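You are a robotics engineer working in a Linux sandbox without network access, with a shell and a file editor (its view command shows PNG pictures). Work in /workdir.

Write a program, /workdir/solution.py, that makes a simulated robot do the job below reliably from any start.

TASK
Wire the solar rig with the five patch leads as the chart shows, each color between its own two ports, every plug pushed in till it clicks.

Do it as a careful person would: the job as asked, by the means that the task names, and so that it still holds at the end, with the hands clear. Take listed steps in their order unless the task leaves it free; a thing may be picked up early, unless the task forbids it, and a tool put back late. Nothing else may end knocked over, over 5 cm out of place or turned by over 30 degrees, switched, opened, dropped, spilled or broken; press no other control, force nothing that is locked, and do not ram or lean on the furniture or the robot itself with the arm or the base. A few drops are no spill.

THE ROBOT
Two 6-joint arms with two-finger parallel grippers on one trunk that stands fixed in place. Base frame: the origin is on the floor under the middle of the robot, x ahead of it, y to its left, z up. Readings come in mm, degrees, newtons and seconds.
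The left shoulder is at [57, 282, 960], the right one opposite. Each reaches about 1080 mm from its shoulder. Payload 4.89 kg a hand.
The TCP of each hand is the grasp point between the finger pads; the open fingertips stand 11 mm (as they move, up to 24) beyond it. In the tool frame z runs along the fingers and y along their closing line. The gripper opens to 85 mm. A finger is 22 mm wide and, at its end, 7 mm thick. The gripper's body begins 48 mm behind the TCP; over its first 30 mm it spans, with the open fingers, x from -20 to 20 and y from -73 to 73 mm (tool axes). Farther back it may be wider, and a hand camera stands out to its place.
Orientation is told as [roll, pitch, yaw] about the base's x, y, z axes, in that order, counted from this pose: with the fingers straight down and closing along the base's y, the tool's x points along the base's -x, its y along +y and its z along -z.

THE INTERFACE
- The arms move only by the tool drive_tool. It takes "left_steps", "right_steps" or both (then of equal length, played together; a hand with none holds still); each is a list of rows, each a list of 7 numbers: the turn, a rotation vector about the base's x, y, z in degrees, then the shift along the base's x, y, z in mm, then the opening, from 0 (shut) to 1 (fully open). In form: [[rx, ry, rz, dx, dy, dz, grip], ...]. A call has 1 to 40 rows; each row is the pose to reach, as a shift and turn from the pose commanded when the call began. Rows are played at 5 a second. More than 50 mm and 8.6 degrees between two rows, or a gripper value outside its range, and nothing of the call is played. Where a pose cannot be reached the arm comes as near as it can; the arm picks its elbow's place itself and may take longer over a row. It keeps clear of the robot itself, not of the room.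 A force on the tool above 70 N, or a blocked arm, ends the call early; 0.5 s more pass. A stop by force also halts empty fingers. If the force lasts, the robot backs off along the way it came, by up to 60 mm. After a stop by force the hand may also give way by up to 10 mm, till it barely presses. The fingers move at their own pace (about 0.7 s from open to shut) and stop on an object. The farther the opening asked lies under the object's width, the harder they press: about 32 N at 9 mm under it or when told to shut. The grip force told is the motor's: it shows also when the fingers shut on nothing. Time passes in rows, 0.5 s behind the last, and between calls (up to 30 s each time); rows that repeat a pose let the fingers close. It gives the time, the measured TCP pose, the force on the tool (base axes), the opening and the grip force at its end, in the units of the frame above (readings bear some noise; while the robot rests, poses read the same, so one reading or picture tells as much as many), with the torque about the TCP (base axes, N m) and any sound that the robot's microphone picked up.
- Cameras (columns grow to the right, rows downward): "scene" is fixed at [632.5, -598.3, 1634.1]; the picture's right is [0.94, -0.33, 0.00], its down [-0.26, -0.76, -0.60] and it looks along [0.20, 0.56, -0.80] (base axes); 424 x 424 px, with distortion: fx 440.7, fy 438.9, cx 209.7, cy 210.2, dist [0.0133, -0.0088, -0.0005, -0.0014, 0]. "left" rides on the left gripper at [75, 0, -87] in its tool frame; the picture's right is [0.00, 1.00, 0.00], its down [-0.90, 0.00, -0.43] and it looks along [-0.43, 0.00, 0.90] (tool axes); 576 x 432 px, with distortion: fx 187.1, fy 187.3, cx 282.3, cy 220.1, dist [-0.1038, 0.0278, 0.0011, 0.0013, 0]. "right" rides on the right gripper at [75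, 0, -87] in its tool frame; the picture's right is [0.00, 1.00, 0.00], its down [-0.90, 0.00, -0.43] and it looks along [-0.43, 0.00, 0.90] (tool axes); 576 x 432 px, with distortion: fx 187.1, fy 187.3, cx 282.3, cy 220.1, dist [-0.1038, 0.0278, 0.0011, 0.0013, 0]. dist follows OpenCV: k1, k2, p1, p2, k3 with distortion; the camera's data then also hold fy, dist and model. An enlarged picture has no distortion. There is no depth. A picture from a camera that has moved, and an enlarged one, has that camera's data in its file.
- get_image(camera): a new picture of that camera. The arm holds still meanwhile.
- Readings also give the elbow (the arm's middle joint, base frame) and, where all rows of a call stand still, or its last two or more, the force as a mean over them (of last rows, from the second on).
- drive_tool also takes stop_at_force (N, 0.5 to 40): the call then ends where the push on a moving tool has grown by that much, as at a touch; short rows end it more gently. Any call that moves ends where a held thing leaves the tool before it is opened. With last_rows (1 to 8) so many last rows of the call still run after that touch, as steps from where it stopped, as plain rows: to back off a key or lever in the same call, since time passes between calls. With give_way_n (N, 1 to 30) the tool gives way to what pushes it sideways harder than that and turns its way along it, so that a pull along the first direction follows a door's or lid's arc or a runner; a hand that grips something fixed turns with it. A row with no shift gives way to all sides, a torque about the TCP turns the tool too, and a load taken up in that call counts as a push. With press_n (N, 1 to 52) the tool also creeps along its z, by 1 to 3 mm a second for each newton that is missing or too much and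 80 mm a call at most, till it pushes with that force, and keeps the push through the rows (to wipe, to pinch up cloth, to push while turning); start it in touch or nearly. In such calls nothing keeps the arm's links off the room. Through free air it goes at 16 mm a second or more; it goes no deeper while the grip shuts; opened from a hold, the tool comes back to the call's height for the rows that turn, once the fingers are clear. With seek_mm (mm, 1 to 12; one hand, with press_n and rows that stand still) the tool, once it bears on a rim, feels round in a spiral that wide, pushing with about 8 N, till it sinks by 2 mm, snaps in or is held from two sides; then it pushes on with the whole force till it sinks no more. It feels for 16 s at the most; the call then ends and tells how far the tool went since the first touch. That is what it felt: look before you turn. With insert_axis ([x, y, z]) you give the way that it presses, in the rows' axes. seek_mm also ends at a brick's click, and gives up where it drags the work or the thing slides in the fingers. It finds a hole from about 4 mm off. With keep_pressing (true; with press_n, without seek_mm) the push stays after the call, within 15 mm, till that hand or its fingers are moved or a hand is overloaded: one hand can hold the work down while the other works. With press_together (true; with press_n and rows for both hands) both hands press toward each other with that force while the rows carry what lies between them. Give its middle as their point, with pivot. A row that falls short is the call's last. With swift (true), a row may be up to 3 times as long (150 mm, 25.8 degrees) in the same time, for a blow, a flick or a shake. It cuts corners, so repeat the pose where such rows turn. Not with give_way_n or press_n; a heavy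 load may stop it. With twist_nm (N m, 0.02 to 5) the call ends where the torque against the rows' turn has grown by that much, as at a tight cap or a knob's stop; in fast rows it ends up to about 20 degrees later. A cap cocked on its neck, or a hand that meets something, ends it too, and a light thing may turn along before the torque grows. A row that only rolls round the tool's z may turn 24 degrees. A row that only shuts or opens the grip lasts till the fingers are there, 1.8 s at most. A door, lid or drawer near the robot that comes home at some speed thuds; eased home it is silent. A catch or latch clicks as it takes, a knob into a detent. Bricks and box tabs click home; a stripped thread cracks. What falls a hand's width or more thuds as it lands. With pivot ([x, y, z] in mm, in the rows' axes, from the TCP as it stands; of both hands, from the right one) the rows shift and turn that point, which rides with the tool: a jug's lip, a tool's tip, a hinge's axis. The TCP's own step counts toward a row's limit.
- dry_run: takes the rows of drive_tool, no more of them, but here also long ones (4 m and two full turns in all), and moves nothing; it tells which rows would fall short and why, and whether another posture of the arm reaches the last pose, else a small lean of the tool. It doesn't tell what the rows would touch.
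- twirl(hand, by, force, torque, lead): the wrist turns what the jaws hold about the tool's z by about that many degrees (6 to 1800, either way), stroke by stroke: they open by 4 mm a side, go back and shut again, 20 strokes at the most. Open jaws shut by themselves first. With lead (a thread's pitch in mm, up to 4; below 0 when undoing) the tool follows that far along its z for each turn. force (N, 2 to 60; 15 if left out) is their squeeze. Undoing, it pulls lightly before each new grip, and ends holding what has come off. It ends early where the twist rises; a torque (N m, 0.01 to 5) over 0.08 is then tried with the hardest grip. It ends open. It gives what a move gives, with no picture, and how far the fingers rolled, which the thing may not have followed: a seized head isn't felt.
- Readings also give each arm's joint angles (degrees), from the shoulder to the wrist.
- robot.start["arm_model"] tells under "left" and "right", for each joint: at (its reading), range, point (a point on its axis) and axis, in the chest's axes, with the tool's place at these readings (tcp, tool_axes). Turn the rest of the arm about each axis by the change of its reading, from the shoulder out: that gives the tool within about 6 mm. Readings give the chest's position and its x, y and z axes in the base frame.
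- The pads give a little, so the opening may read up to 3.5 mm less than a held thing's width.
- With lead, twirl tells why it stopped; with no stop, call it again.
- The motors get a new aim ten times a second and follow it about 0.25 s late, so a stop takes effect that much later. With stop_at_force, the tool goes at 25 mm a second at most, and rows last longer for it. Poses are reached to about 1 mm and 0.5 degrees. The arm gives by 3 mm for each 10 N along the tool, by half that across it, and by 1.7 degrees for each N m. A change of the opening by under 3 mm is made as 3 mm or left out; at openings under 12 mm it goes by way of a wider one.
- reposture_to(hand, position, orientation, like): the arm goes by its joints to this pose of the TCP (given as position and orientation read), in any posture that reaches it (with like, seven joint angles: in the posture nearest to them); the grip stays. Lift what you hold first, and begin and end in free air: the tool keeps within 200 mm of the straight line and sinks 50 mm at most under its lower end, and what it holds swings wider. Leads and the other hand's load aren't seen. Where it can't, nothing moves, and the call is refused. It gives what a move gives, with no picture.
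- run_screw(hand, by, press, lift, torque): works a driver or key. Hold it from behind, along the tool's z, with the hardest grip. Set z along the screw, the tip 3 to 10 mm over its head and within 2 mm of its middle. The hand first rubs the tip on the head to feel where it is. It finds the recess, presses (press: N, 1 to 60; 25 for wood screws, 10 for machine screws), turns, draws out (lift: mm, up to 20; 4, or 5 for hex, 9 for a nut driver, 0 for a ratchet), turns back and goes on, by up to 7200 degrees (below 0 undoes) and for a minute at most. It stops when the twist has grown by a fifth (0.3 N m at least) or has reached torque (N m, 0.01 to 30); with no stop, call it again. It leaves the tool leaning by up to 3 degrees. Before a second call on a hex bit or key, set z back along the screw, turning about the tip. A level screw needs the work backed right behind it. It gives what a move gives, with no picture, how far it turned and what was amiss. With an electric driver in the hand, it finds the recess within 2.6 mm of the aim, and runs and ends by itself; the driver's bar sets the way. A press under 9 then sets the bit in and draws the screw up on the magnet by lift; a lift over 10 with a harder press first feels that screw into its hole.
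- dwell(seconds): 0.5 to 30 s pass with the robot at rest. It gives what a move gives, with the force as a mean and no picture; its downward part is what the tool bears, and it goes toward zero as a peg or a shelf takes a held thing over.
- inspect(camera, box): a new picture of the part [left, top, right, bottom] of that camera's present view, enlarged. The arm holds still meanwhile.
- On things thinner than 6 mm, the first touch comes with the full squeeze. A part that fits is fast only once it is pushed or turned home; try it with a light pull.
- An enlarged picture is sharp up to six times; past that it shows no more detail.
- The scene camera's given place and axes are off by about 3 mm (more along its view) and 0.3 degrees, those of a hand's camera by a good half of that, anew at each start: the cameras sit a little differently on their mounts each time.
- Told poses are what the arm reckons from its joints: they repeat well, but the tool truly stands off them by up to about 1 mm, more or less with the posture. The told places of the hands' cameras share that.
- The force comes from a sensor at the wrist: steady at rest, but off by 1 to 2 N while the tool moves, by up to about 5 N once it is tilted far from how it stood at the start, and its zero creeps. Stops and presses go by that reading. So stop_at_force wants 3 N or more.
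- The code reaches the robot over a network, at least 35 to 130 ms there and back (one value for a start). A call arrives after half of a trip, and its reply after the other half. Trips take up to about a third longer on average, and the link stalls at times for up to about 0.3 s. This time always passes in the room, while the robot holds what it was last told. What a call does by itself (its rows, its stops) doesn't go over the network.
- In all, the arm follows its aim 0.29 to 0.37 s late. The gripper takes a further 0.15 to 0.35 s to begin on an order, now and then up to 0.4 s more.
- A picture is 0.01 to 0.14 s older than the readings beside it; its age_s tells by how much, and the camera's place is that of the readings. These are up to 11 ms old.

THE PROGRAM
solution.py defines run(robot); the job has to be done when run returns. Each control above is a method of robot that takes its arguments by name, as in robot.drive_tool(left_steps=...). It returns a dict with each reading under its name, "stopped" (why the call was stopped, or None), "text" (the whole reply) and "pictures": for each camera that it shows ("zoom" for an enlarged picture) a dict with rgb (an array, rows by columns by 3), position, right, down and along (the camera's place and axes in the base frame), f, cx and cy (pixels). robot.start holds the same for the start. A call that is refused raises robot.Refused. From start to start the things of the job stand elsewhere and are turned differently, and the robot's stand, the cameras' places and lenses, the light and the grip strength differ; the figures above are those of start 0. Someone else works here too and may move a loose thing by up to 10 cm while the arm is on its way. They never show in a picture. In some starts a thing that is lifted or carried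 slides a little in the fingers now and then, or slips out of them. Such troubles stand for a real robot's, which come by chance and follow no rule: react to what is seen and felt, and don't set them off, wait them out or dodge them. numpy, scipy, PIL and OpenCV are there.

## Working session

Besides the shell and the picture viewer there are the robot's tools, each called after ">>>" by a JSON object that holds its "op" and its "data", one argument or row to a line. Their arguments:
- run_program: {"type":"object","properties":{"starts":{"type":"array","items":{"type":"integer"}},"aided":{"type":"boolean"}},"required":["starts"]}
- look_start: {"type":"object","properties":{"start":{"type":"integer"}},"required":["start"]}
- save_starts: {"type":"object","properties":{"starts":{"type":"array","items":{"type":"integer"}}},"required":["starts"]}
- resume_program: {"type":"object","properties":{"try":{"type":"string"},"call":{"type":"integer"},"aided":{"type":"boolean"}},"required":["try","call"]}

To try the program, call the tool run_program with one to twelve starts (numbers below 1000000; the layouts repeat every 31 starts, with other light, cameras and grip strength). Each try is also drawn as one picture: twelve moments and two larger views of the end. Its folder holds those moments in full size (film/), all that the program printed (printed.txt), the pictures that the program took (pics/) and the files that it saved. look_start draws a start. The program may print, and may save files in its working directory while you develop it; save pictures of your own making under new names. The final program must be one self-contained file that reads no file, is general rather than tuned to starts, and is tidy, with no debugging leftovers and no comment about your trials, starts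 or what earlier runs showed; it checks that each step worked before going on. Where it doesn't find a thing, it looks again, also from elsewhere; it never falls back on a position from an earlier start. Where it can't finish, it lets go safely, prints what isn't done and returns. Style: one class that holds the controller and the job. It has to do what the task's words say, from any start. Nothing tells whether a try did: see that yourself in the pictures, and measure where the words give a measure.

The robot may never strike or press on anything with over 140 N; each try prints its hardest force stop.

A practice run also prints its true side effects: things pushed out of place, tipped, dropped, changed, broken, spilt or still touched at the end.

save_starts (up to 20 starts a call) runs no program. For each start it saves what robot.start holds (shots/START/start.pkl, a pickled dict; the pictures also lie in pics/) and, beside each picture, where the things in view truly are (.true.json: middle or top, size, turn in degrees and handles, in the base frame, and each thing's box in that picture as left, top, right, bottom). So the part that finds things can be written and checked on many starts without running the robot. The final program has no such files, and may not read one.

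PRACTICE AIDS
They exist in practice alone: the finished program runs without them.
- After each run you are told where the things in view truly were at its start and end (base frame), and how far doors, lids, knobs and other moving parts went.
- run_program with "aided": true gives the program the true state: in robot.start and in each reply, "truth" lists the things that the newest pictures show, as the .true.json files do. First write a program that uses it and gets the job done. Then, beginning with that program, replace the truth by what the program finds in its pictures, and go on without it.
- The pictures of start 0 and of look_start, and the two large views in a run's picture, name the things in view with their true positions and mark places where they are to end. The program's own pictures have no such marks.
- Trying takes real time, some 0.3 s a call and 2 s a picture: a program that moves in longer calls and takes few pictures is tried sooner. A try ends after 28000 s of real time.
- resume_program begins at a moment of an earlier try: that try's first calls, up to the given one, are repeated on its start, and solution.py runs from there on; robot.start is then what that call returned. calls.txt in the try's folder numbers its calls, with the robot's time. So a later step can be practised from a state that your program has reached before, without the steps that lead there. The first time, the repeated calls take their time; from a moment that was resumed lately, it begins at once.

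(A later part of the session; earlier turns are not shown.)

>>> {"op": "run_program", "data": {
  "starts": [837000,849928,862857,875786,888714,901642,914570,927499,940429,953357,966287,979215]
}}

```text
start 837000: the program ran to its end; ended at 539 s after 346 calls; force stops 0; side effects: none; picture: runs/039_start837000/film.png
truly, at the start (base frame, mm): yellow patch lead middle [652.0, 265.0, 743.0]; yellow patch plug middle [703.0, 377.0, 746.0], turned -52.0 degrees; yellow patch plug middle [772.0, 287.0, 746.0], turned -52.0 degrees; red patch lead middle [672.0, 118.0, 744.0]; red patch plug middle [791.0, 150.0, 746.0], turned -105.0 degrees; red patch plug middle [756.0, 14.0, 747.0], turned -118.0 degrees; purple patch lead middle [718.0, 9.0, 743.0]; purple patch plug middle [813.0, 87.0, 746.0], turned -79.0 degrees; purple patch plug middle [835.0, -25.0, 746.0], turned -78.0 degrees; blue patch lead middle [700.0, -164.0, 743.0]; blue patch plug middle [796.0, -85.0, 746.0], turned -78.0 degrees; blue patch plug middle [820.0, -196.0, 746.0], turned -78.0 degrees; green patch lead middle [759.0, -359.0, 743.0]; green patch plug middle [845.0, -272.0, 745.0], turned -72.0 degrees; green patch plug middle [880.0, -380.0, 745.0], turned -72.0 degrees; brass panel nut middle [570.0, 520.0, 765.0], turned -78.0 degrees
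truly, at the end (base frame, mm): yellow patch lead middle [724.0, 265.0, 758.0]; yellow patch plug middle [801.0, 383.0, 776.0], turned -78.0 degrees; yellow patch plug middle [841.0, 187.0, 776.0], turned -78.0 degrees; red patch lead middle [734.0, 189.0, 758.0]; red patch plug middle [822.0, 280.0, 776.0], turned -78.0 degrees; red patch plug middle [851.0, 138.0, 776.0], turned -78.0 degrees; purple patch lead middle [766.0, 20.0, 758.0]; purple patch plug middle [861.0, 89.0, 776.0], turned -79.0 degrees; purple patch plug middle [881.0, -9.0, 776.0], turned -78.0 degrees; blue patch lead middle [803.0, -147.0, 758.0]; blue patch plug middle [893.0, -57.0, 776.0], turned -79.0 degrees; blue patch plug middle [922.0, -199.0, 776.0], turned -78.0 degrees; green patch lead middle [824.0, -225.0, 760.0]; green patch plug middle [901.0, -107.0, 776.0], turned -78.0 degrees; green patch plug middle [941.0, -302.0, 776.0], turned -79.0 degrees; brass panel nut middle [558.0, 578.0, 765.0], turned -78.0 degrees
All ten plugs are in.

start 849928: the program ran to its end; ended at 512 s after 346 calls; force stops 0; side effects: none; picture: runs/039_start849928/film.png
truly, at the start (base frame, mm): yellow patch lead middle [655.0, 363.0, 743.0]; yellow patch plug middle [757.0, 431.0, 746.0], turned -84.0 degrees; yellow patch plug middle [768.0, 317.0, 746.0], turned -84.0 degrees; red patch lead middle [663.0, 158.0, 743.0]; red patch plug middle [757.0, 235.0, 746.0], turned -78.0 degrees; red patch plug middle [780.0, 124.0, 746.0], turned -78.0 degrees; purple patch lead middle [718.0, 9.0, 743.0]; purple patch plug middle [812.0, 87.0, 746.0], turned -78.0 degrees; purple patch plug middle [835.0, -25.0, 746.0], turned -78.0 degrees; blue patch lead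 middle [750.0, -148.0, 743.0]; blue patch plug middle [846.0, -70.0, 746.0], turned -78.0 degrees; blue patch plug middle [869.0, -181.0, 746.0], turned -78.0 degrees; green patch lead middle [736.0, -228.0, 744.0]; green patch plug middle [827.0, -147.0, 745.0], turned -76.0 degrees; green patch plug middle [854.0, -257.0, 745.0], turned -76.0 degrees; black jack insert middle [687.0, 515.0, 758.0], turned -78.0 degrees
truly, at the end (base frame, mm): yellow patch lead middle [723.0, 266.0, 760.0]; yellow patch plug middle [801.0, 383.0, 776.0], turned -78.0 degrees; yellow patch plug middle [841.0, 187.0, 776.0], turned -79.0 degrees; red patch lead middle [734.0, 187.0, 758.0]; red patch plug middle [822.0, 280.0, 776.0], turned -79.0 degrees; red patch plug middle [851.0, 138.0, 776.0], turned -78.0 degrees; purple patch lead middle [766.0, 20.0, 759.0]; purple patch plug middle [861.0, 89.0, 776.0], turned -79.0 degrees; purple patch plug middle [881.0, -9.0, 776.0], turned -79.0 degrees; blue patch lead middle [803.0, -148.0, 758.0]; blue patch plug middle [893.0, -57.0, 776.0], turned -78.0 degrees; blue patch plug middle [922.0, -199.0, 776.0], turned -78.0 degrees; green patch lead middle [824.0, -225.0, 760.0]; green patch plug middle [901.0, -107.0, 776.0], turned -78.0 degrees; green patch plug middle [941.0, -303.0, 776.0], turned -79.0 degrees; brass panel nut middle [558.0, 578.0, 765.0], turned -78.0 degrees
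All ten plugs are in.

start 862857: the program ran to its end; ended at 530 s after 347 calls; force stops 0; side effects: none; picture: runs/039_start862857/film.png
truly, at the start (base frame, mm): yellow patch lead middle [628.0, 319.0, 743.0]; yellow patch plug middle [724.0, 395.0, 746.0], turned -79.0 degrees; yellow patch plug middle [745.0, 282.0, 746.0], turned -79.0 degrees; red patch lead middle [686.0, 166.0, 744.0]; red patch plug middle [780.0, 243.0, 746.0], turned -78.0 degrees; red patch plug middle [803.0, 132.0, 746.0], turned -78.0 degrees; purple patch lead middle [639.0, 103.0, 743.0]; purple patch plug middle [748.0, 160.0, 746.0], turned -90.0 degrees; purple patch plug middle [747.0, 46.0, 746.0], turned -90.0 degrees; blue patch lead middle [687.0, -59.0, 743.0]; blue patch plug middle [792.0, 7.0, 746.0], turned -85.0 degrees; blue patch plug middle [801.0, -107.0, 746.0], turned -85.0 degrees; green patch lead middle [785.0, -380.0, 743.0]; green patch plug middle [835.0, -268.0, 745.0], turned -52.0 degrees; green patch plug middle [906.0, -358.0, 745.0], turned -52.0 degrees; brass panel nut middle [570.0, 520.0, 765.0], turned -78.0 degrees
truly, at the end (base frame, mm): yellow patch lead middle [724.0, 265.0, 758.0]; yellow patch plug middle [801.0, 383.0, 776.0], turned -78.0 degrees; yellow patch plug middle [841.0, 187.0, 776.0], turned -78.0 degrees; red patch lead middle [746.0, 164.0, 759.0]; red patch plug middle [822.0, 280.0, 776.0], turned -78.0 degrees; red patch plug middle [851.0, 138.0, 776.0], turned -78.0 degrees; purple patch lead middle [766.0, 31.0, 759.0]; purple patch plug middle [861.0, 89.0, 776.0], turned -78.0 degrees; purple patch plug middle [881.0, -9.0, 776.0], turned -79.0 degrees; blue patch lead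 middle [803.0, -150.0, 758.0]; blue patch plug middle [893.0, -57.0, 776.0], turned -78.0 degrees; blue patch plug middle [922.0, -199.0, 776.0], turned -79.0 degrees; green patch lead middle [823.0, -223.0, 760.0]; green patch plug middle [901.0, -106.0, 776.0], turned -78.0 degrees; green patch plug middle [941.0, -302.0, 776.0], turned -78.0 degrees; brass panel nut middle [558.0, 578.0, 765.0], turned -78.0 degrees
All ten plugs are in.

start 875786: the program ran to its end; ended at 526 s after 341 calls; force stops 0; side effects: none; picture: runs/039_start875786/film.png
truly, at the start (base frame, mm): yellow patch lead middle [647.0, 255.0, 744.0]; yellow patch plug middle [713.0, 351.0, 746.0], turned -58.0 degrees; yellow patch plug middle [774.0, 255.0, 746.0], turned -58.0 degrees; red patch lead middle [633.0, 204.0, 743.0]; red patch plug middle [726.0, 287.0, 746.0], turned -95.0 degrees; red patch plug middle [715.0, 174.0, 746.0], turned -95.0 degrees; purple patch lead middle [596.0, 76.0, 743.0]; purple patch plug middle [648.0, 187.0, 747.0], turned -53.0 degrees; purple patch plug middle [716.0, 95.0, 746.0], turned -53.0 degrees; blue patch lead middle [714.0, -131.0, 743.0]; blue patch plug middle [812.0, -53.0, 746.0], turned -77.0 degrees; blue patch plug middle [833.0, -165.0, 746.0], turned -80.0 degrees; green patch lead middle [653.0, -166.0, 743.0]; green patch plug middle [760.0, -107.0, 746.0], turned -88.0 degrees; green patch plug middle [761.0, -221.0, 745.0], turned -90.0 degrees; brass panel nut middle [534.0, 555.0, 765.0], turned -78.0 degrees
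truly, at the end (base frame, mm): yellow patch lead middle [688.0, 307.0, 757.0]; yellow patch plug middle [765.0, 418.0, 776.0], turned -78.0 degrees; yellow patch plug middle [805.0, 223.0, 776.0], turned -79.0 degrees; red patch lead middle [726.0, 195.0, 762.0]; red patch plug middle [786.0, 316.0, 776.0], turned -78.0 degrees; red patch plug middle [815.0, 174.0, 776.0], turned -79.0 degrees; purple patch lead middle [732.0, 53.0, 758.0]; purple patch plug middle [825.0, 125.0, 776.0], turned -78.0 degrees; purple patch plug middle [846.0, 27.0, 776.0], turned -78.0 degrees; blue patch lead middle [767.0, -113.0, 758.0]; blue patch plug middle [857.0, -22.0, 776.0], turned -78.0 degrees; blue patch plug middle [886.0, -164.0, 776.0], turned -78.0 degrees; green patch lead middle [788.0, -190.0, 760.0]; green patch plug middle [865.0, -71.0, 776.0], turned -78.0 degrees; green patch plug middle [906.0, -267.0, 776.0], turned -79.0 degrees; brass panel nut middle [534.0, 555.0, 765.0], turned -78.0 degrees
All ten plugs are in.

start 888714: the program ran to its end; ended at 544 s after 349 calls; force stops 0; side effects: none; picture: runs/039_start888714/film.png
truly, at the start (base frame, mm): yellow patch lead middle [591.0, 283.0, 744.0]; yellow patch plug middle [694.0, 365.0, 746.0], turned -81.0 degrees; yellow patch plug middle [697.0, 244.0, 747.0], turned -71.0 degrees; red patch lead middle [627.0, 165.0, 744.0]; red patch plug middle [750.0, 190.0, 746.0], turned -101.0 degrees; red patch plug middle [714.0, 84.0, 746.0], turned -108.0 degrees; purple patch lead middle [683.0, -26.0, 743.0]; purple patch plug middle [777.0, 51.0, 746.0], turned -78.0 degrees; purple patch plug middle [800.0, -60.0, 746.0], turned -78.0 degrees; blue patch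 lead middle [679.0, -184.0, 743.0]; blue patch plug middle [782.0, -115.0, 746.0], turned -84.0 degrees; blue patch plug middle [795.0, -228.0, 746.0], turned -84.0 degrees; green patch lead middle [706.0, -394.0, 743.0]; green patch plug middle [755.0, -282.0, 745.0], turned -52.0 degrees; green patch plug middle [826.0, -371.0, 745.0], turned -52.0 degrees; cut-off relay middle [708.0, 499.0, 766.0], turned -78.0 degrees
truly, at the end (base frame, mm): yellow patch lead middle [689.0, 230.0, 757.0]; yellow patch plug middle [765.0, 348.0, 776.0], turned -78.0 degrees; yellow patch plug middle [805.0, 152.0, 776.0], turned -78.0 degrees; red patch lead middle [699.0, 152.0, 758.0]; red patch plug middle [786.0, 245.0, 776.0], turned -78.0 degrees; red patch plug middle [815.0, 103.0, 776.0], turned -78.0 degrees; purple patch lead middle [731.0, -15.0, 759.0]; purple patch plug middle [825.0, 54.0, 776.0], turned -78.0 degrees; purple patch plug middle [846.0, -44.0, 776.0], turned -79.0 degrees; blue patch lead middle [767.0, -183.0, 758.0]; blue patch plug middle [857.0, -92.0, 776.0], turned -78.0 degrees; blue patch plug middle [886.0, -235.0, 776.0], turned -78.0 degrees; green patch lead middle [788.0, -260.0, 760.0]; green patch plug middle [865.0, -142.0, 776.0], turned -78.0 degrees; green patch plug middle [906.0, -338.0, 776.0], turned -79.0 degrees; brass panel nut middle [522.0, 543.0, 765.0], turned -78.0 degrees
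All ten plugs are in.

start 901642: the program ran to its end; ended at 507 s after 349 calls; force stops 0; side effects: none; picture: runs/039_start901642/film.png
truly, at the start (base frame, mm): yellow patch lead middle [609.0, 327.0, 743.0]; yellow patch plug middle [720.0, 379.0, 746.0], turned -93.0 degrees; yellow patch plug middle [714.0, 265.0, 746.0], turned -93.0 degrees; red patch lead middle [650.0, 130.0, 743.0]; red patch plug middle [745.0, 208.0, 746.0], turned -78.0 degrees; red patch plug middle [768.0, 96.0, 746.0], turned -78.0 degrees; purple patch lead middle [658.0, 28.0, 744.0]; purple patch plug middle [716.0, 137.0, 746.0], turned -55.0 degrees; purple patch plug middle [779.0, 42.0, 746.0], turned -55.0 degrees; blue patch lead middle [709.0, -157.0, 743.0]; blue patch plug middle [822.0, -106.0, 746.0], turned -93.0 degrees; blue patch plug middle [816.0, -219.0, 746.0], turned -93.0 degrees; green patch lead middle [689.0, -398.0, 743.0]; green patch plug middle [749.0, -291.0, 745.0], turned -57.0 degrees; green patch plug middle [811.0, -387.0, 745.0], turned -57.0 degrees; black jack insert middle [652.0, 480.0, 758.0], turned -78.0 degrees
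truly, at the end (base frame, mm): yellow patch lead middle [688.0, 231.0, 760.0]; yellow patch plug middle [765.0, 348.0, 776.0], turned -78.0 degrees; yellow patch plug middle [805.0, 152.0, 776.0], turned -79.0 degrees; red patch lead middle [699.0, 151.0, 757.0]; red patch plug middle [786.0, 245.0, 776.0], turned -78.0 degrees; red patch plug middle [815.0, 103.0, 776.0], turned -78.0 degrees; purple patch lead middle [731.0, -18.0, 759.0]; purple patch plug middle [825.0, 54.0, 776.0], turned -78.0 degrees; purple patch plug middle [846.0, -44.0, 776.0], turned -78.0 degrees; blue patch lead middle [767.0, -183.0, 758.0]; blue patch plug middle [857.0, -93.0, 776.0], turned -79.0 degrees; blue patch plug middle [887.0, -235.0, 776.0], turned -78.0 degrees; green patch lead middle [788.0, -260.0, 760.0]; green patch plug middle [865.0, -142.0, 776.0], turned -78.0 degrees; green patch plug middle [906.0, -338.0, 776.0], turned -78.0 degrees; brass panel nut middle [522.0, 543.0, 765.0], turned -78.0 degrees
All ten plugs are in.

start 914570: the program ran to its end; ended at 515 s after 344 calls; force stops 0; side effects: none; picture: runs/039_start914570/film.png
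truly, at the start (base frame, mm): yellow patch lead middle [609.0, 244.0, 743.0]; yellow patch plug middle [730.0, 264.0, 746.0], turned -108.0 degrees; yellow patch plug middle [694.0, 156.0, 746.0], turned -108.0 degrees; red patch lead middle [626.0, 39.0, 744.0]; red patch plug middle [736.0, 95.0, 746.0], turned -92.0 degrees; red patch plug middle [734.0, -20.0, 746.0], turned -90.0 degrees; purple patch lead middle [683.0, -44.0, 743.0]; purple patch plug middle [769.0, 42.0, 746.0], turned -73.0 degrees; purple patch plug middle [803.0, -67.0, 746.0], turned -73.0 degrees; blue patch lead middle [639.0, -194.0, 743.0]; blue patch plug middle [735.0, -116.0, 746.0], turned -78.0 degrees; blue patch plug middle [759.0, -228.0, 746.0], turned -78.0 degrees; green patch lead middle [740.0, -382.0, 743.0]; green patch plug middle [840.0, -311.0, 745.0], turned -82.0 degrees; green patch plug middle [855.0, -424.0, 745.0], turned -82.0 degrees; sleeve pack middle [876.0, -518.0, 750.0], turned -81.0 degrees
truly, at the end (base frame, mm): yellow patch lead middle [688.0, 231.0, 758.0]; yellow patch plug middle [765.0, 348.0, 776.0], turned -78.0 degrees; yellow patch plug middle [805.0, 152.0, 776.0], turned -78.0 degrees; red patch lead middle [698.0, 152.0, 758.0]; red patch plug middle [786.0, 245.0, 776.0], turned -78.0 degrees; red patch plug middle [815.0, 103.0, 776.0], turned -78.0 degrees; purple patch lead middle [731.0, -15.0, 759.0]; purple patch plug middle [825.0, 54.0, 776.0], turned -79.0 degrees; purple patch plug middle [846.0, -44.0, 776.0], turned -79.0 degrees; blue patch lead middle [767.0, -183.0, 758.0]; blue patch plug middle [857.0, -92.0, 776.0], turned -78.0 degrees; blue patch plug middle [886.0, -234.0, 777.0], turned -78.0 degrees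; green patch lead middle [788.0, -260.0, 761.0]; green patch plug middle [865.0, -142.0, 776.0], turned -78.0 degrees; green patch plug middle [906.0, -338.0, 776.0], turned -79.0 degrees; brass panel nut middle [522.0, 543.0, 765.0], turned -78.0 degrees
All ten plugs are in.

start 927499: the program ran to its end; ended at 480 s after 339 calls; force stops 0; side effects: none; picture: runs/039_start927499/film.png
truly, at the start (base frame, mm): yellow patch lead middle [584.0, 254.0, 744.0]; yellow patch plug middle [696.0, 303.0, 746.0], turned -94.0 degrees; yellow patch plug middle [688.0, 189.0, 746.0], turned -94.0 degrees; red patch lead middle [643.0, 178.0, 743.0]; red patch plug middle [749.0, 241.0, 746.0], turned -87.0 degrees; red patch plug middle [754.0, 127.0, 746.0], turned -87.0 degrees; purple patch lead middle [728.0, 1.0, 743.0]; purple patch plug middle [828.0, 72.0, 746.0], turned -83.0 degrees; purple patch plug middle [842.0, -41.0, 746.0], turned -83.0 degrees; blue patch lead middle [678.0, -116.0, 743.0]; blue patch plug middle [726.0, -2.0, 747.0], turned -50.0 degrees; blue patch plug middle [800.0, -89.0, 746.0], turned -50.0 degrees; green patch lead middle [694.0, -321.0, 742.0]; green patch plug middle [790.0, -245.0, 745.0], turned -79.0 degrees; green patch plug middle [811.0, -357.0, 745.0], turned -79.0 degrees; brass panel nut middle [570.0, 520.0, 765.0], turned -78.0 degrees
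truly, at the end (base frame, mm): yellow patch lead middle [723.0, 266.0, 760.0]; yellow patch plug middle [801.0, 383.0, 776.0], turned -78.0 degrees; yellow patch plug middle [841.0, 187.0, 776.0], turned -79.0 degrees; red patch lead middle [734.0, 187.0, 757.0]; red patch plug middle [822.0, 280.0, 776.0], turned -78.0 degrees; red patch plug middle [851.0, 138.0, 776.0], turned -78.0 degrees; purple patch lead middle [766.0, 19.0, 759.0]; purple patch plug middle [861.0, 89.0, 776.0], turned -78.0 degrees; purple patch plug middle [881.0, -9.0, 776.0], turned -78.0 degrees; blue patch lead middle [803.0, -151.0, 758.0]; blue patch plug middle [893.0, -57.0, 776.0], turned -78.0 degrees; blue patch plug middle [922.0, -199.0, 776.0], turned -79.0 degrees; green patch lead middle [824.0, -224.0, 758.0]; green patch plug middle [901.0, -106.0, 776.0], turned -78.0 degrees; green patch plug middle [941.0, -303.0, 776.0], turned -79.0 degrees; brass panel nut middle [558.0, 578.0, 765.0], turned -78.0 degrees
All ten plugs are in.

start 940429: the program ran to its end; ended at 497 s after 349 calls; force stops 0; side effects: none; picture: runs/039_start940429/film.png
truly, at the start (base frame, mm): yellow patch lead middle [546.0, 311.0, 743.0]; yellow patch plug middle [665.0, 337.0, 746.0], turned -105.0 degrees; yellow patch plug middle [635.0, 227.0, 746.0], turned -105.0 degrees; red patch lead middle [627.0, 89.0, 743.0]; red patch plug middle [701.0, 186.0, 746.0], turned -65.0 degrees; red patch plug middle [749.0, 82.0, 746.0], turned -65.0 degrees; purple patch lead middle [703.0, -74.0, 744.0]; purple patch plug middle [790.0, 12.0, 746.0], turned -73.0 degrees; purple patch plug middle [823.0, -97.0, 746.0], turned -73.0 degrees; blue patch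 lead middle [648.0, -147.0, 743.0]; blue patch plug middle [714.0, -42.0, 746.0], turned -59.0 degrees; blue patch plug middle [772.0, -140.0, 746.0], turned -59.0 degrees; green patch lead middle [715.0, -411.0, 743.0]; green patch plug middle [779.0, -307.0, 745.0], turned -60.0 degrees; green patch plug middle [837.0, -405.0, 745.0], turned -60.0 degrees; brass panel nut middle [534.0, 484.0, 765.0], turned -78.0 degrees
truly, at the end (base frame, mm): yellow patch lead middle [688.0, 231.0, 760.0]; yellow patch plug middle [765.0, 348.0, 776.0], turned -78.0 degrees; yellow patch plug middle [805.0, 152.0, 776.0], turned -79.0 degrees; red patch lead middle [699.0, 151.0, 758.0]; red patch plug middle [786.0, 245.0, 776.0], turned -78.0 degrees; red patch plug middle [815.0, 103.0, 776.0], turned -78.0 degrees; purple patch lead middle [747.0, -45.0, 761.0]; purple patch plug middle [825.0, 54.0, 776.0], turned -78.0 degrees; purple patch plug middle [846.0, -44.0, 776.0], turned -78.0 degrees; blue patch lead middle [767.0, -179.0, 757.0]; blue patch plug middle [857.0, -93.0, 776.0], turned -78.0 degrees; blue patch plug middle [886.0, -234.0, 776.0], turned -79.0 degrees; green patch lead middle [788.0, -259.0, 761.0]; green patch plug middle [865.0, -142.0, 776.0], turned -78.0 degrees; green patch plug middle [906.0, -338.0, 776.0], turned -79.0 degrees; brass panel nut middle [522.0, 543.0, 765.0], turned -78.0 degrees
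All ten plugs are in.

start 953357: the program ran to its end; ended at 497 s after 339 calls; force stops 0; side effects: none; picture: runs/039_start953357/film.png
truly, at the start (base frame, mm): yellow patch lead middle [648.0, 281.0, 743.0]; yellow patch plug middle [753.0, 343.0, 746.0], turned -87.0 degrees; yellow patch plug middle [759.0, 230.0, 746.0], turned -87.0 degrees; red patch lead middle [654.0, 73.0, 743.0]; red patch plug middle [743.0, 158.0, 746.0], turned -74.0 degrees; red patch plug middle [774.0, 48.0, 746.0], turned -74.0 degrees; purple patch lead middle [722.0, -90.0, 743.0]; purple patch plug middle [808.0, -3.0, 746.0], turned -73.0 degrees; purple patch plug middle [842.0, -111.0, 746.0], turned -72.0 degrees; blue patch lead middle [639.0, -168.0, 741.0]; blue patch plug middle [719.0, -77.0, 747.0], turned -68.0 degrees; blue patch plug middle [764.0, -181.0, 746.0], turned -69.0 degrees; green patch lead middle [738.0, -458.0, 743.0]; green patch plug middle [772.0, -341.0, 745.0], turned -44.0 degrees; green patch plug middle [854.0, -420.0, 745.0], turned -44.0 degrees; brass panel nut middle [570.0, 449.0, 765.0], turned -78.0 degrees
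truly, at the end (base frame, mm): yellow patch lead middle [723.0, 195.0, 760.0]; yellow patch plug middle [801.0, 312.0, 776.0], turned -78.0 degrees; yellow patch plug middle [841.0, 117.0, 776.0], turned -79.0 degrees; red patch lead middle [734.0, 116.0, 757.0]; red patch plug middle [822.0, 210.0, 776.0], turned -78.0 degrees; red patch plug middle [851.0, 68.0, 776.0], turned -78.0 degrees; purple patch lead middle [766.0, -51.0, 758.0]; purple patch plug middle [861.0, 19.0, 776.0], turned -78.0 degrees; purple patch plug middle [881.0, -79.0, 776.0], turned -78.0 degrees; blue patch lead middle [803.0, -221.0, 758.0]; blue patch plug middle [893.0, -128.0, 776.0], turned -78.0 degrees; blue patch plug middle [922.0, -270.0, 776.0], turned -79.0 degrees; green patch lead middle [824.0, -295.0, 760.0]; green patch plug middle [901.0, -177.0, 776.0], turned -78.0 degrees; green patch plug middle [941.0, -373.0, 776.0], turned -79.0 degrees; brass panel nut middle [546.0, 567.0, 765.0], turned -78.0 degrees
All ten plugs are in.

start 966287: the program ran to its end; ended at 492 s after 342 calls; force stops 0; side effects: none; picture: runs/039_start966287/film.png
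truly, at the start (base frame, mm): yellow patch lead middle [564.0, 362.0, 743.0]; yellow patch plug middle [672.0, 420.0, 746.0], turned -90.0 degrees; yellow patch plug middle [673.0, 306.0, 746.0], turned -90.0 degrees; red patch lead middle [637.0, 199.0, 743.0]; red patch plug middle [733.0, 274.0, 746.0], turned -80.0 degrees; red patch plug middle [753.0, 162.0, 746.0], turned -80.0 degrees; purple patch lead middle [683.0, 44.0, 743.0]; purple patch plug middle [777.0, 122.0, 746.0], turned -78.0 degrees; purple patch plug middle [800.0, 10.0, 746.0], turned -78.0 degrees; blue patch lead middle [677.0, -65.0, 744.0]; blue patch plug middle [744.0, 41.0, 747.0], turned -61.0 degrees; blue patch plug middle [800.0, -61.0, 746.0], turned -61.0 degrees; green patch lead middle [664.0, -269.0, 742.0]; green patch plug middle [769.0, -205.0, 745.0], turned -86.0 degrees; green patch plug middle [776.0, -319.0, 745.0], turned -86.0 degrees; brass panel nut middle [534.0, 555.0, 765.0], turned -78.0 degrees
truly, at the end (base frame, mm): yellow patch lead middle [688.0, 301.0, 760.0]; yellow patch plug middle [765.0, 418.0, 776.0], turned -78.0 degrees; yellow patch plug middle [805.0, 223.0, 776.0], turned -78.0 degrees; red patch lead middle [699.0, 222.0, 757.0]; red patch plug middle [786.0, 316.0, 776.0], turned -78.0 degrees; red patch plug middle [815.0, 174.0, 776.0], turned -79.0 degrees; purple patch lead middle [731.0, 56.0, 759.0]; purple patch plug middle [825.0, 125.0, 776.0], turned -78.0 degrees; purple patch plug middle [845.0, 27.0, 776.0], turned -79.0 degrees; blue patch lead middle [767.0, -113.0, 758.0]; blue patch plug middle [857.0, -22.0, 776.0], turned -78.0 degrees; blue patch plug middle [886.0, -164.0, 776.0], turned -78.0 degrees; green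 patch lead middle [789.0, -189.0, 758.0]; green patch plug middle [865.0, -71.0, 776.0], turned -78.0 degrees; green patch plug middle [906.0, -267.0, 776.0], turned -79.0 degrees; brass panel nut middle [534.0, 555.0, 765.0], turned -78.0 degrees
All ten plugs are in.

start 979215: the program ran to its end; ended at 533 s after 349 calls; force stops 0; side effects: none; picture: runs/039_start979215/film.png
truly, at the start (base frame, mm): yellow patch lead middle [593.0, 406.0, 743.0]; yellow patch plug middle [713.0, 429.0, 746.0], turned -107.0 degrees; yellow patch plug middle [680.0, 320.0, 746.0], turned -107.0 degrees; red patch lead middle [654.0, 200.0, 744.0]; red patch plug middle [737.0, 290.0, 746.0], turned -70.0 degrees; red patch plug middle [775.0, 183.0, 746.0], turned -70.0 degrees; purple patch lead middle [619.0, 126.0, 743.0]; purple patch plug middle [716.0, 201.0, 746.0], turned -80.0 degrees; purple patch plug middle [735.0, 88.0, 746.0], turned -80.0 degrees; blue patch lead middle [719.0, -125.0, 743.0]; blue patch plug middle [813.0, -44.0, 746.0], turned -76.0 degrees; blue patch plug middle [840.0, -154.0, 746.0], turned -76.0 degrees; green patch lead middle [706.0, -314.0, 743.0]; green patch plug middle [789.0, -224.0, 745.0], turned -71.0 degrees; green patch plug middle [827.0, -332.0, 745.0], turned -71.0 degrees; black jack insert middle [652.0, 550.0, 758.0], turned -78.0 degrees
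truly, at the end (base frame, mm): yellow patch lead middle [689.0, 300.0, 758.0]; yellow patch plug middle [765.0, 418.0, 776.0], turned -78.0 degrees; yellow patch plug middle [805.0, 223.0, 776.0], turned -79.0 degrees; red patch lead middle [711.0, 200.0, 759.0]; red patch plug middle [786.0, 316.0, 776.0], turned -78.0 degrees; red patch plug middle [815.0, 174.0, 776.0], turned -78.0 degrees; purple patch lead middle [730.0, 67.0, 759.0]; purple patch plug middle [825.0, 125.0, 776.0], turned -78.0 degrees; purple patch plug middle [846.0, 27.0, 776.0], turned -79.0 degrees; blue patch lead middle [767.0, -112.0, 757.0]; blue patch plug middle [857.0, -22.0, 776.0], turned -78.0 degrees; blue patch plug middle [886.0, -164.0, 776.0], turned -78.0 degrees; green patch lead middle [788.0, -189.0, 760.0]; green patch plug middle [865.0, -71.0, 776.0], turned -78.0 degrees; green patch plug middle [906.0, -267.0, 776.0], turned -79.0 degrees; brass panel nut middle [534.0, 555.0, 765.0], turned -78.0 degrees
All ten plugs are in.
```

>>> {"op": "run_program", "data": {
  "starts": [96120,118850,141557,164285,187015,209730,232449,255177,277907,300627]
}}

```text
start 96120: the program ran to its end; ended at 591 s after 379 calls; force stops 0; side effects: none; picture: runs/040_start96120/film.png
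truly, at the start (base frame, mm): yellow patch lead middle [639.0, 440.0, 743.0]; yellow patch plug middle [751.0, 490.0, 746.0], turned -94.0 degrees; yellow patch plug middle [743.0, 376.0, 746.0], turned -94.0 degrees; red patch lead middle [636.0, 273.0, 743.0]; red patch plug middle [756.0, 300.0, 746.0], turned -105.0 degrees; red patch plug middle [726.0, 190.0, 746.0], turned -105.0 degrees; purple patch lead middle [634.0, 28.0, 743.0]; purple patch plug middle [726.0, 107.0, 746.0], turned -77.0 degrees; purple patch plug middle [752.0, -4.0, 746.0], turned -77.0 degrees; blue patch lead middle [715.0, -112.0, 743.0]; blue patch plug middle [811.0, -34.0, 746.0], turned -78.0 degrees; blue patch plug middle [834.0, -146.0, 746.0], turned -78.0 degrees; green patch lead middle [753.0, -299.0, 743.0]; green patch plug middle [844.0, -217.0, 745.0], turned -76.0 degrees; green patch plug middle [872.0, -328.0, 745.0], turned -76.0 degrees; sleeve pack middle [876.0, -447.0, 750.0], turned -81.0 degrees
truly, at the end (base frame, mm): yellow patch lead middle [688.0, 300.0, 760.0]; yellow patch plug middle [765.0, 419.0, 776.0], turned -78.0 degrees; yellow patch plug middle [805.0, 223.0, 776.0], turned -79.0 degrees; red patch lead middle [698.0, 224.0, 757.0]; red patch plug middle [786.0, 316.0, 776.0], turned -78.0 degrees; red patch plug middle [815.0, 174.0, 776.0], turned -78.0 degrees; purple patch lead middle [731.0, 55.0, 759.0]; purple patch plug middle [825.0, 125.0, 776.0], turned -78.0 degrees; purple patch plug middle [846.0, 27.0, 776.0], turned -78.0 degrees; blue patch lead middle [767.0, -113.0, 758.0]; blue patch plug middle [857.0, -22.0, 776.0], turned -78.0 degrees; blue patch plug middle [886.0, -164.0, 776.0], turned -78.0 degrees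; green patch lead middle [788.0, -189.0, 760.0]; green patch plug middle [865.0, -71.0, 776.0], turned -78.0 degrees; green patch plug middle [906.0, -267.0, 776.0], turned -79.0 degrees; brass panel nut middle [534.0, 555.0, 765.0], turned -78.0 degrees
Setback: there is no room for the fingers at the yellow plug
Setback: there is no room for the fingers at the yellow plug
All ten plugs are in.

start 118850: the program ran to its end; ended at 498 s after 345 calls; force stops 0; side effects: none; picture: runs/040_start118850/film.png
truly, at the start (base frame, mm): yellow patch lead middle [600.0, 181.0, 743.0]; yellow patch plug middle [695.0, 259.0, 746.0], turned -79.0 degrees; yellow patch plug middle [717.0, 147.0, 746.0], turned -79.0 degrees; red patch lead middle [646.0, 158.0, 744.0]; red patch plug middle [747.0, 227.0, 746.0], turned -83.0 degrees; red patch plug middle [760.0, 114.0, 746.0], turned -83.0 degrees; purple patch lead middle [683.0, -26.0, 743.0]; purple patch plug middle [777.0, 51.0, 746.0], turned -78.0 degrees; purple patch plug middle [800.0, -60.0, 746.0], turned -78.0 degrees; blue patch lead middle [654.0, -156.0, 743.0]; blue patch plug middle [771.0, -116.0, 746.0], turned -99.0 degrees; blue patch plug middle [754.0, -229.0, 746.0], turned -99.0 degrees; green patch lead middle [704.0, -398.0, 743.0]; green patch plug middle [777.0, -300.0, 745.0], turned -65.0 degrees; green patch plug middle [826.0, -403.0, 745.0], turned -65.0 degrees; brass panel nut middle [534.0, 484.0, 765.0], turned -78.0 degrees
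truly, at the end (base frame, mm): yellow patch lead middle [688.0, 230.0, 758.0]; yellow patch plug middle [765.0, 348.0, 776.0], turned -78.0 degrees; yellow patch plug middle [805.0, 152.0, 776.0], turned -78.0 degrees; red patch lead middle [698.0, 153.0, 758.0]; red patch plug middle [786.0, 245.0, 776.0], turned -78.0 degrees; red patch plug middle [815.0, 103.0, 776.0], turned -78.0 degrees; purple patch lead middle [731.0, -15.0, 759.0]; purple patch plug middle [825.0, 54.0, 776.0], turned -78.0 degrees; purple patch plug middle [846.0, -44.0, 776.0], turned -78.0 degrees; blue patch lead middle [767.0, -184.0, 758.0]; blue patch plug middle [857.0, -92.0, 776.0], turned -78.0 degrees; blue patch plug middle [887.0, -235.0, 776.0], turned -78.0 degrees; green patch lead middle [788.0, -260.0, 761.0]; green patch plug middle [865.0, -142.0, 776.0], turned -78.0 degrees; green patch plug middle [906.0, -338.0, 776.0], turned -79.0 degrees; brass panel nut middle [522.0, 543.0, 765.0], turned -78.0 degrees
All ten plugs are in.

start 141557: the program ran to its end; ended at 624 s after 425 calls; force stops 0; side effects: none; picture: runs/040_start141557/film.png
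truly, at the start (base frame, mm): yellow patch lead middle [595.0, 151.0, 743.0]; yellow patch plug middle [656.0, 257.0, 746.0], turned -57.0 degrees; yellow patch plug middle [717.0, 161.0, 746.0], turned -57.0 degrees; red patch lead middle [629.0, 4.0, 744.0]; red patch plug middle [719.0, 84.0, 746.0], turned -75.0 degrees; red patch plug middle [748.0, -26.0, 746.0], turned -78.0 degrees; purple patch lead middle [678.0, -91.0, 744.0]; purple patch plug middle [724.0, 23.0, 746.0], turned -51.0 degrees; purple patch plug middle [792.0, -62.0, 746.0], turned -46.0 degrees; blue patch lead middle [714.0, -184.0, 744.0]; blue patch plug middle [809.0, -105.0, 747.0], turned -78.0 degrees; blue patch plug middle [834.0, -217.0, 746.0], turned -78.0 degrees; green patch lead middle [684.0, -271.0, 744.0]; green patch plug middle [761.0, -175.0, 745.0], turned -66.0 degrees; green patch plug middle [804.0, -281.0, 745.0], turned -66.0 degrees; black jack insert middle [652.0, 480.0, 758.0], turned -78.0 degrees
truly, at the end (base frame, mm): yellow patch lead middle [689.0, 230.0, 758.0]; yellow patch plug middle [765.0, 348.0, 776.0], turned -78.0 degrees; yellow patch plug middle [805.0, 152.0, 776.0], turned -78.0 degrees; red patch lead middle [698.0, 152.0, 758.0]; red patch plug middle [786.0, 245.0, 776.0], turned -78.0 degrees; red patch plug middle [815.0, 103.0, 776.0], turned -79.0 degrees; purple patch lead middle [746.0, -44.0, 759.0]; purple patch plug middle [825.0, 54.0, 776.0], turned -78.0 degrees; purple patch plug middle [845.0, -44.0, 775.0], turned -78.0 degrees; blue patch lead middle [767.0, -177.0, 757.0]; blue patch plug middle [857.0, -92.0, 776.0], turned -78.0 degrees; blue patch plug middle [886.0, -234.0, 776.0], turned -79.0 degrees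; green patch lead middle [788.0, -259.0, 760.0]; green patch plug middle [865.0, -142.0, 776.0], turned -78.0 degrees; green patch plug middle [906.0, -338.0, 776.0], turned -78.0 degrees; brass panel nut middle [522.0, 543.0, 765.0], turned -78.0 degrees
Setback: there is no room for the fingers at the blue plug
Setback: there is no room for the fingers at the blue plug
Setback: the blue plug is not where it was seen
Setback: the blue plug is not where it was seen
All ten plugs are in.

start 164285: the program ran to its end; ended at 693 s after 461 calls; force stops 0; side effects: none; picture: runs/040_start164285/film.png
truly, at the start (base frame, mm): yellow patch lead middle [641.0, 168.0, 743.0]; yellow patch plug middle [690.0, 278.0, 746.0], turned -53.0 degrees; yellow patch plug middle [768.0, 184.0, 746.0], turned -61.0 degrees; red patch lead middle [595.0, 139.0, 744.0]; red patch plug middle [719.0, 203.0, 746.0], turned -84.0 degrees; red patch plug middle [683.0, 57.0, 746.0], turned -97.0 degrees; purple patch lead middle [659.0, -15.0, 743.0]; purple patch plug middle [757.0, 59.0, 746.0], turned -79.0 degrees; purple patch plug middle [775.0, -54.0, 746.0], turned -81.0 degrees; blue patch lead middle [705.0, -179.0, 744.0]; blue patch plug middle [811.0, -105.0, 746.0], turned -78.0 degrees; blue patch plug middle [816.0, -221.0, 746.0], turned -80.0 degrees; green patch lead middle [743.0, -279.0, 743.0]; green patch plug middle [865.0, -272.0, 745.0], turned -114.0 degrees; green patch plug middle [818.0, -375.0, 745.0], turned -115.0 degrees; brass panel nut middle [534.0, 484.0, 765.0], turned -78.0 degrees
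truly, at the end (base frame, mm): yellow patch lead middle [689.0, 229.0, 758.0]; yellow patch plug middle [765.0, 348.0, 776.0], turned -78.0 degrees; yellow patch plug middle [805.0, 152.0, 776.0], turned -78.0 degrees; red patch lead middle [698.0, 154.0, 758.0]; red patch plug middle [786.0, 245.0, 776.0], turned -78.0 degrees; red patch plug middle [815.0, 103.0, 776.0], turned -78.0 degrees; purple patch lead middle [731.0, -18.0, 759.0]; purple patch plug middle [825.0, 54.0, 776.0], turned -78.0 degrees; purple patch plug middle [846.0, -44.0, 776.0], turned -78.0 degrees; blue patch lead middle [782.0, -161.0, 792.0]; blue patch plug middle [857.0, -92.0, 776.0], turned -79.0 degrees; blue patch plug middle [886.0, -234.0, 776.0], turned -79.0 degrees; green patch lead middle [788.0, -255.0, 758.0]; green patch plug middle [865.0, -142.0, 776.0], turned -79.0 degrees; green patch plug middle [906.0, -338.0, 776.0], turned -78.0 degrees; brass panel nut middle [522.0, 543.0, 765.0], turned -78.0 degrees
Setback: there is no room for the fingers at the green plug
Setback: there is no room for the fingers at the green plug
Setback: the right hand fell short: stopped in row 3 (right hand): the force on the tool changed by as much as was asked; the commanded pose now lies on the row's line, as far along as the tool got
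Setback: the green plug has slid too far in the fingers
All ten plugs are in.

start 187015: the program ran to its end; ended at 553 s after 376 calls; force stops 0; side effects: none; picture: runs/040_start187015/film.png
truly, at the start (base frame, mm): yellow patch lead middle [577.0, 319.0, 743.0]; yellow patch plug middle [696.0, 346.0, 746.0], turned -105.0 degrees; yellow patch plug middle [667.0, 236.0, 746.0], turned -105.0 degrees; red patch lead middle [630.0, 162.0, 743.0]; red patch plug middle [738.0, 219.0, 746.0], turned -90.0 degrees; red patch plug middle [738.0, 105.0, 746.0], turned -90.0 degrees; purple patch lead middle [655.0, 1.0, 743.0]; purple patch plug middle [767.0, 50.0, 746.0], turned -94.0 degrees; purple patch plug middle [759.0, -64.0, 746.0], turned -94.0 degrees; blue patch lead middle [638.0, -232.0, 743.0]; blue patch plug middle [702.0, -122.0, 746.0], turned -55.0 degrees; blue patch plug middle [755.0, -219.0, 747.0], turned -53.0 degrees; green patch lead middle [686.0, -335.0, 744.0]; green patch plug middle [805.0, -304.0, 745.0], turned -102.0 degrees; green patch plug middle [779.0, -414.0, 745.0], turned -104.0 degrees; black jack insert middle [652.0, 480.0, 758.0], turned -78.0 degrees
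truly, at the end (base frame, mm): yellow patch lead middle [688.0, 231.0, 760.0]; yellow patch plug middle [765.0, 348.0, 776.0], turned -78.0 degrees; yellow patch plug middle [805.0, 152.0, 776.0], turned -78.0 degrees; red patch lead middle [699.0, 151.0, 758.0]; red patch plug middle [786.0, 245.0, 776.0], turned -79.0 degrees; red patch plug middle [815.0, 103.0, 776.0], turned -78.0 degrees; purple patch lead middle [731.0, -15.0, 759.0]; purple patch plug middle [825.0, 54.0, 776.0], turned -78.0 degrees; purple patch plug middle [846.0, -44.0, 776.0], turned -78.0 degrees; blue patch lead middle [768.0, -186.0, 756.0]; blue patch plug middle [857.0, -92.0, 776.0], turned -78.0 degrees; blue patch plug middle [886.0, -235.0, 775.0], turned -79.0 degrees; green patch lead middle [788.0, -257.0, 761.0]; green patch plug middle [865.0, -142.0, 777.0], turned -78.0 degrees; green patch plug middle [906.0, -338.0, 776.0], turned -78.0 degrees; brass panel nut middle [522.0, 543.0, 765.0], turned -78.0 degrees
Setback: the green plug is not where it was seen
Setback: the green plug is not where it was seen
All ten plugs are in.

start 209730: the program ran to its end; ended at 612 s after 385 calls; force stops 0; side effects: none; picture: runs/040_start209730/film.png
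truly, at the start (base frame, mm): yellow patch lead middle [675.0, 430.0, 743.0]; yellow patch plug middle [792.0, 467.0, 746.0], turned -101.0 degrees; yellow patch plug middle [770.0, 355.0, 746.0], turned -101.0 degrees; red patch lead middle [674.0, 187.0, 743.0]; red patch plug middle [780.0, 248.0, 746.0], turned -88.0 degrees; red patch plug middle [784.0, 134.0, 746.0], turned -88.0 degrees; purple patch lead middle [718.0, 9.0, 743.0]; purple patch plug middle [812.0, 87.0, 746.0], turned -78.0 degrees; purple patch plug middle [835.0, -25.0, 746.0], turned -78.0 degrees; blue patch lead middle [722.0, -170.0, 743.0]; blue patch plug middle [810.0, -82.0, 746.0], turned -72.0 degrees; blue patch plug middle [844.0, -191.0, 746.0], turned -72.0 degrees; green patch lead middle [771.0, -340.0, 743.0]; green patch plug middle [854.0, -251.0, 745.0], turned -71.0 degrees; green patch plug middle [892.0, -358.0, 745.0], turned -71.0 degrees; brass panel nut middle [570.0, 520.0, 765.0], turned -78.0 degrees
truly, at the end (base frame, mm): yellow patch lead middle [724.0, 264.0, 760.0]; yellow patch plug middle [801.0, 383.0, 776.0], turned -78.0 degrees; yellow patch plug middle [841.0, 187.0, 776.0], turned -79.0 degrees; red patch lead middle [734.0, 188.0, 757.0]; red patch plug middle [822.0, 280.0, 776.0], turned -78.0 degrees; red patch plug middle [851.0, 138.0, 776.0], turned -79.0 degrees; purple patch lead middle [766.0, 20.0, 759.0]; purple patch plug middle [861.0, 89.0, 776.0], turned -78.0 degrees; purple patch plug middle [881.0, -9.0, 776.0], turned -78.0 degrees; blue patch lead middle [803.0, -148.0, 758.0]; blue patch plug middle [893.0, -57.0, 776.0], turned -78.0 degrees; blue patch plug middle [922.0, -199.0, 776.0], turned -78.0 degrees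; green patch lead middle [824.0, -224.0, 760.0]; green patch plug middle [901.0, -106.0, 776.0], turned -78.0 degrees; green patch plug middle [941.0, -303.0, 776.0], turned -79.0 degrees; brass panel nut middle [558.0, 578.0, 765.0], turned -78.0 degrees
Setback: there is no room for the fingers at the yellow plug
Setback: there is no room for the fingers at the yellow plug
All ten plugs are in.

start 232449: the program ran to its end; ended at 675 s after 440 calls; force stops 0; side effects: none; picture: runs/040_start232449/film.png
truly, at the start (base frame, mm): yellow patch lead middle [595.0, 151.0, 743.0]; yellow patch plug middle [656.0, 257.0, 746.0], turned -57.0 degrees; yellow patch plug middle [717.0, 161.0, 746.0], turned -57.0 degrees; red patch lead middle [629.0, 4.0, 744.0]; red patch plug middle [719.0, 84.0, 746.0], turned -75.0 degrees; red patch plug middle [748.0, -26.0, 746.0], turned -78.0 degrees; purple patch lead middle [678.0, -91.0, 744.0]; purple patch plug middle [724.0, 23.0, 746.0], turned -51.0 degrees; purple patch plug middle [792.0, -62.0, 746.0], turned -46.0 degrees; blue patch lead middle [714.0, -184.0, 744.0]; blue patch plug middle [809.0, -105.0, 747.0], turned -78.0 degrees; blue patch plug middle [834.0, -217.0, 746.0], turned -78.0 degrees; green patch lead middle [684.0, -271.0, 744.0]; green patch plug middle [761.0, -175.0, 745.0], turned -66.0 degrees; green patch plug middle [804.0, -281.0, 745.0], turned -66.0 degrees; brass panel nut middle [534.0, 484.0, 765.0], turned -78.0 degrees
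truly, at the end (base frame, mm): yellow patch lead middle [688.0, 231.0, 758.0]; yellow patch plug middle [765.0, 348.0, 776.0], turned -78.0 degrees; yellow patch plug middle [805.0, 152.0, 776.0], turned -79.0 degrees; red patch lead middle [698.0, 153.0, 758.0]; red patch plug middle [786.0, 245.0, 776.0], turned -78.0 degrees; red patch plug middle [815.0, 103.0, 776.0], turned -79.0 degrees; purple patch lead middle [747.0, -44.0, 759.0]; purple patch plug middle [825.0, 54.0, 776.0], turned -78.0 degrees; purple patch plug middle [845.0, -44.0, 775.0], turned -78.0 degrees; blue patch lead middle [767.0, -178.0, 756.0]; blue patch plug middle [857.0, -92.0, 775.0], turned -79.0 degrees; blue patch plug middle [886.0, -234.0, 776.0], turned -79.0 degrees; green patch lead middle [788.0, -259.0, 760.0]; green patch plug middle [865.0, -142.0, 776.0], turned -78.0 degrees; green patch plug middle [906.0, -338.0, 776.0], turned -78.0 degrees; brass panel nut middle [522.0, 543.0, 765.0], turned -78.0 degrees
Setback: there is no room for the fingers at the blue plug
Setback: there is no room for the fingers at the blue plug
Setback: the blue plug is not where it was seen
Setback: there is no room for the fingers at the blue plug
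All ten plugs are in.

start 255177: the program ran to its end; ended at 582 s after 390 calls; force stops 0; side effects: none; picture: runs/040_start255177/film.png
truly, at the start (base frame, mm): yellow patch lead middle [641.0, 168.0, 743.0]; yellow patch plug middle [690.0, 278.0, 746.0], turned -53.0 degrees; yellow patch plug middle [768.0, 184.0, 746.0], turned -61.0 degrees; red patch lead middle [595.0, 139.0, 744.0]; red patch plug middle [719.0, 203.0, 746.0], turned -84.0 degrees; red patch plug middle [683.0, 57.0, 746.0], turned -97.0 degrees; purple patch lead middle [659.0, -15.0, 743.0]; purple patch plug middle [757.0, 59.0, 746.0], turned -79.0 degrees; purple patch plug middle [775.0, -54.0, 746.0], turned -81.0 degrees; blue patch lead middle [705.0, -179.0, 744.0]; blue patch plug middle [811.0, -105.0, 746.0], turned -78.0 degrees; blue patch plug middle [816.0, -221.0, 746.0], turned -80.0 degrees; green patch lead middle [743.0, -279.0, 743.0]; green patch plug middle [865.0, -272.0, 745.0], turned -114.0 degrees; green patch plug middle [818.0, -375.0, 745.0], turned -115.0 degrees; brass panel nut middle [534.0, 484.0, 765.0], turned -78.0 degrees
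truly, at the end (base frame, mm): yellow patch lead middle [689.0, 229.0, 758.0]; yellow patch plug middle [765.0, 348.0, 776.0], turned -78.0 degrees; yellow patch plug middle [805.0, 152.0, 776.0], turned -78.0 degrees; red patch lead middle [698.0, 154.0, 758.0]; red patch plug middle [786.0, 245.0, 776.0], turned -78.0 degrees; red patch plug middle [815.0, 103.0, 776.0], turned -78.0 degrees; purple patch lead middle [731.0, -18.0, 759.0]; purple patch plug middle [825.0, 54.0, 776.0], turned -78.0 degrees; purple patch plug middle [846.0, -44.0, 776.0], turned -78.0 degrees; blue patch lead middle [769.0, -184.0, 755.0]; blue patch plug middle [857.0, -92.0, 776.0], turned -78.0 degrees; blue patch plug middle [886.0, -235.0, 775.0], turned -79.0 degrees; green patch lead middle [788.0, -256.0, 759.0]; green patch plug middle [865.0, -142.0, 776.0], turned -78.0 degrees; green patch plug middle [906.0, -338.0, 776.0], turned -78.0 degrees; brass panel nut middle [522.0, 543.0, 765.0], turned -78.0 degrees
Setback: there is no room for the fingers at the green plug
Setback: there is no room for the fingers at the green plug
All ten plugs are in.

start 277907: the program ran to its end; ended at 498 s after 340 calls; force stops 0; side effects: none; picture: runs/040_start277907/film.png
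truly, at the start (base frame, mm): yellow patch lead middle [577.0, 319.0, 743.0]; yellow patch plug middle [696.0, 346.0, 746.0], turned -105.0 degrees; yellow patch plug middle [667.0, 236.0, 746.0], turned -105.0 degrees; red patch lead middle [630.0, 162.0, 743.0]; red patch plug middle [738.0, 219.0, 746.0], turned -90.0 degrees; red patch plug middle [738.0, 105.0, 746.0], turned -90.0 degrees; purple patch lead middle [655.0, 1.0, 743.0]; purple patch plug middle [767.0, 50.0, 746.0], turned -94.0 degrees; purple patch plug middle [759.0, -64.0, 746.0], turned -94.0 degrees; blue patch lead middle [638.0, -232.0, 743.0]; blue patch plug middle [702.0, -122.0, 746.0], turned -55.0 degrees; blue patch plug middle [755.0, -219.0, 747.0], turned -53.0 degrees; green patch lead middle [686.0, -335.0, 744.0]; green patch plug middle [805.0, -304.0, 745.0], turned -102.0 degrees; green patch plug middle [779.0, -414.0, 745.0], turned -104.0 degrees; brass panel nut middle [534.0, 484.0, 765.0], turned -78.0 degrees
truly, at the end (base frame, mm): yellow patch lead middle [688.0, 231.0, 760.0]; yellow patch plug middle [765.0, 348.0, 776.0], turned -78.0 degrees; yellow patch plug middle [805.0, 152.0, 776.0], turned -78.0 degrees; red patch lead middle [699.0, 151.0, 757.0]; red patch plug middle [786.0, 245.0, 776.0], turned -78.0 degrees; red patch plug middle [815.0, 103.0, 776.0], turned -78.0 degrees; purple patch lead middle [731.0, -15.0, 758.0]; purple patch plug middle [825.0, 54.0, 776.0], turned -79.0 degrees; purple patch plug middle [846.0, -44.0, 776.0], turned -79.0 degrees; blue patch lead middle [768.0, -185.0, 758.0]; blue patch plug middle [857.0, -92.0, 776.0], turned -78.0 degrees; blue patch plug middle [887.0, -235.0, 776.0], turned -78.0 degrees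; green patch lead middle [788.0, -260.0, 760.0]; green patch plug middle [865.0, -142.0, 776.0], turned -78.0 degrees; green patch plug middle [906.0, -338.0, 776.0], turned -78.0 degrees; brass panel nut middle [522.0, 543.0, 765.0], turned -78.0 degrees
All ten plugs are in.

start 300627: the program ran to its end; ended at 605 s after 386 calls; force stops 0; side effects: none; picture: runs/040_start300627/film.png
truly, at the start (base frame, mm): yellow patch lead middle [639.0, 440.0, 743.0]; yellow patch plug middle [751.0, 490.0, 746.0], turned -94.0 degrees; yellow patch plug middle [743.0, 376.0, 746.0], turned -94.0 degrees; red patch lead middle [636.0, 273.0, 743.0]; red patch plug middle [756.0, 300.0, 746.0], turned -105.0 degrees; red patch plug middle [726.0, 190.0, 746.0], turned -105.0 degrees; purple patch lead middle [634.0, 28.0, 743.0]; purple patch plug middle [726.0, 107.0, 746.0], turned -77.0 degrees; purple patch plug middle [752.0, -4.0, 746.0], turned -77.0 degrees; blue patch lead middle [715.0, -112.0, 743.0]; blue patch plug middle [811.0, -34.0, 746.0], turned -78.0 degrees; blue patch plug middle [834.0, -146.0, 746.0], turned -78.0 degrees; green patch lead middle [753.0, -299.0, 743.0]; green patch plug middle [844.0, -217.0, 745.0], turned -76.0 degrees; green patch plug middle [872.0, -328.0, 745.0], turned -76.0 degrees; black jack insert middle [652.0, 550.0, 758.0], turned -78.0 degrees
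truly, at the end (base frame, mm): yellow patch lead middle [688.0, 300.0, 760.0]; yellow patch plug middle [765.0, 419.0, 776.0], turned -79.0 degrees; yellow patch plug middle [805.0, 223.0, 776.0], turned -79.0 degrees; red patch lead middle [698.0, 224.0, 757.0]; red patch plug middle [786.0, 316.0, 776.0], turned -78.0 degrees; red patch plug middle [816.0, 174.0, 776.0], turned -78.0 degrees; purple patch lead middle [731.0, 56.0, 759.0]; purple patch plug middle [826.0, 125.0, 776.0], turned -78.0 degrees; purple patch plug middle [846.0, 27.0, 776.0], turned -79.0 degrees; blue patch lead middle [767.0, -113.0, 758.0]; blue patch plug middle [857.0, -22.0, 776.0], turned -78.0 degrees; blue patch plug middle [886.0, -164.0, 776.0], turned -78.0 degrees; green patch lead middle [788.0, -189.0, 760.0]; green patch plug middle [865.0, -71.0, 776.0], turned -78.0 degrees; green patch plug middle [906.0, -267.0, 776.0], turned -79.0 degrees; brass panel nut middle [534.0, 555.0, 765.0], turned -78.0 degrees
Setback: there is no room for the fingers at the yellow plug
Setback: there is no room for the fingers at the yellow plug
All ten plugs are in.
```

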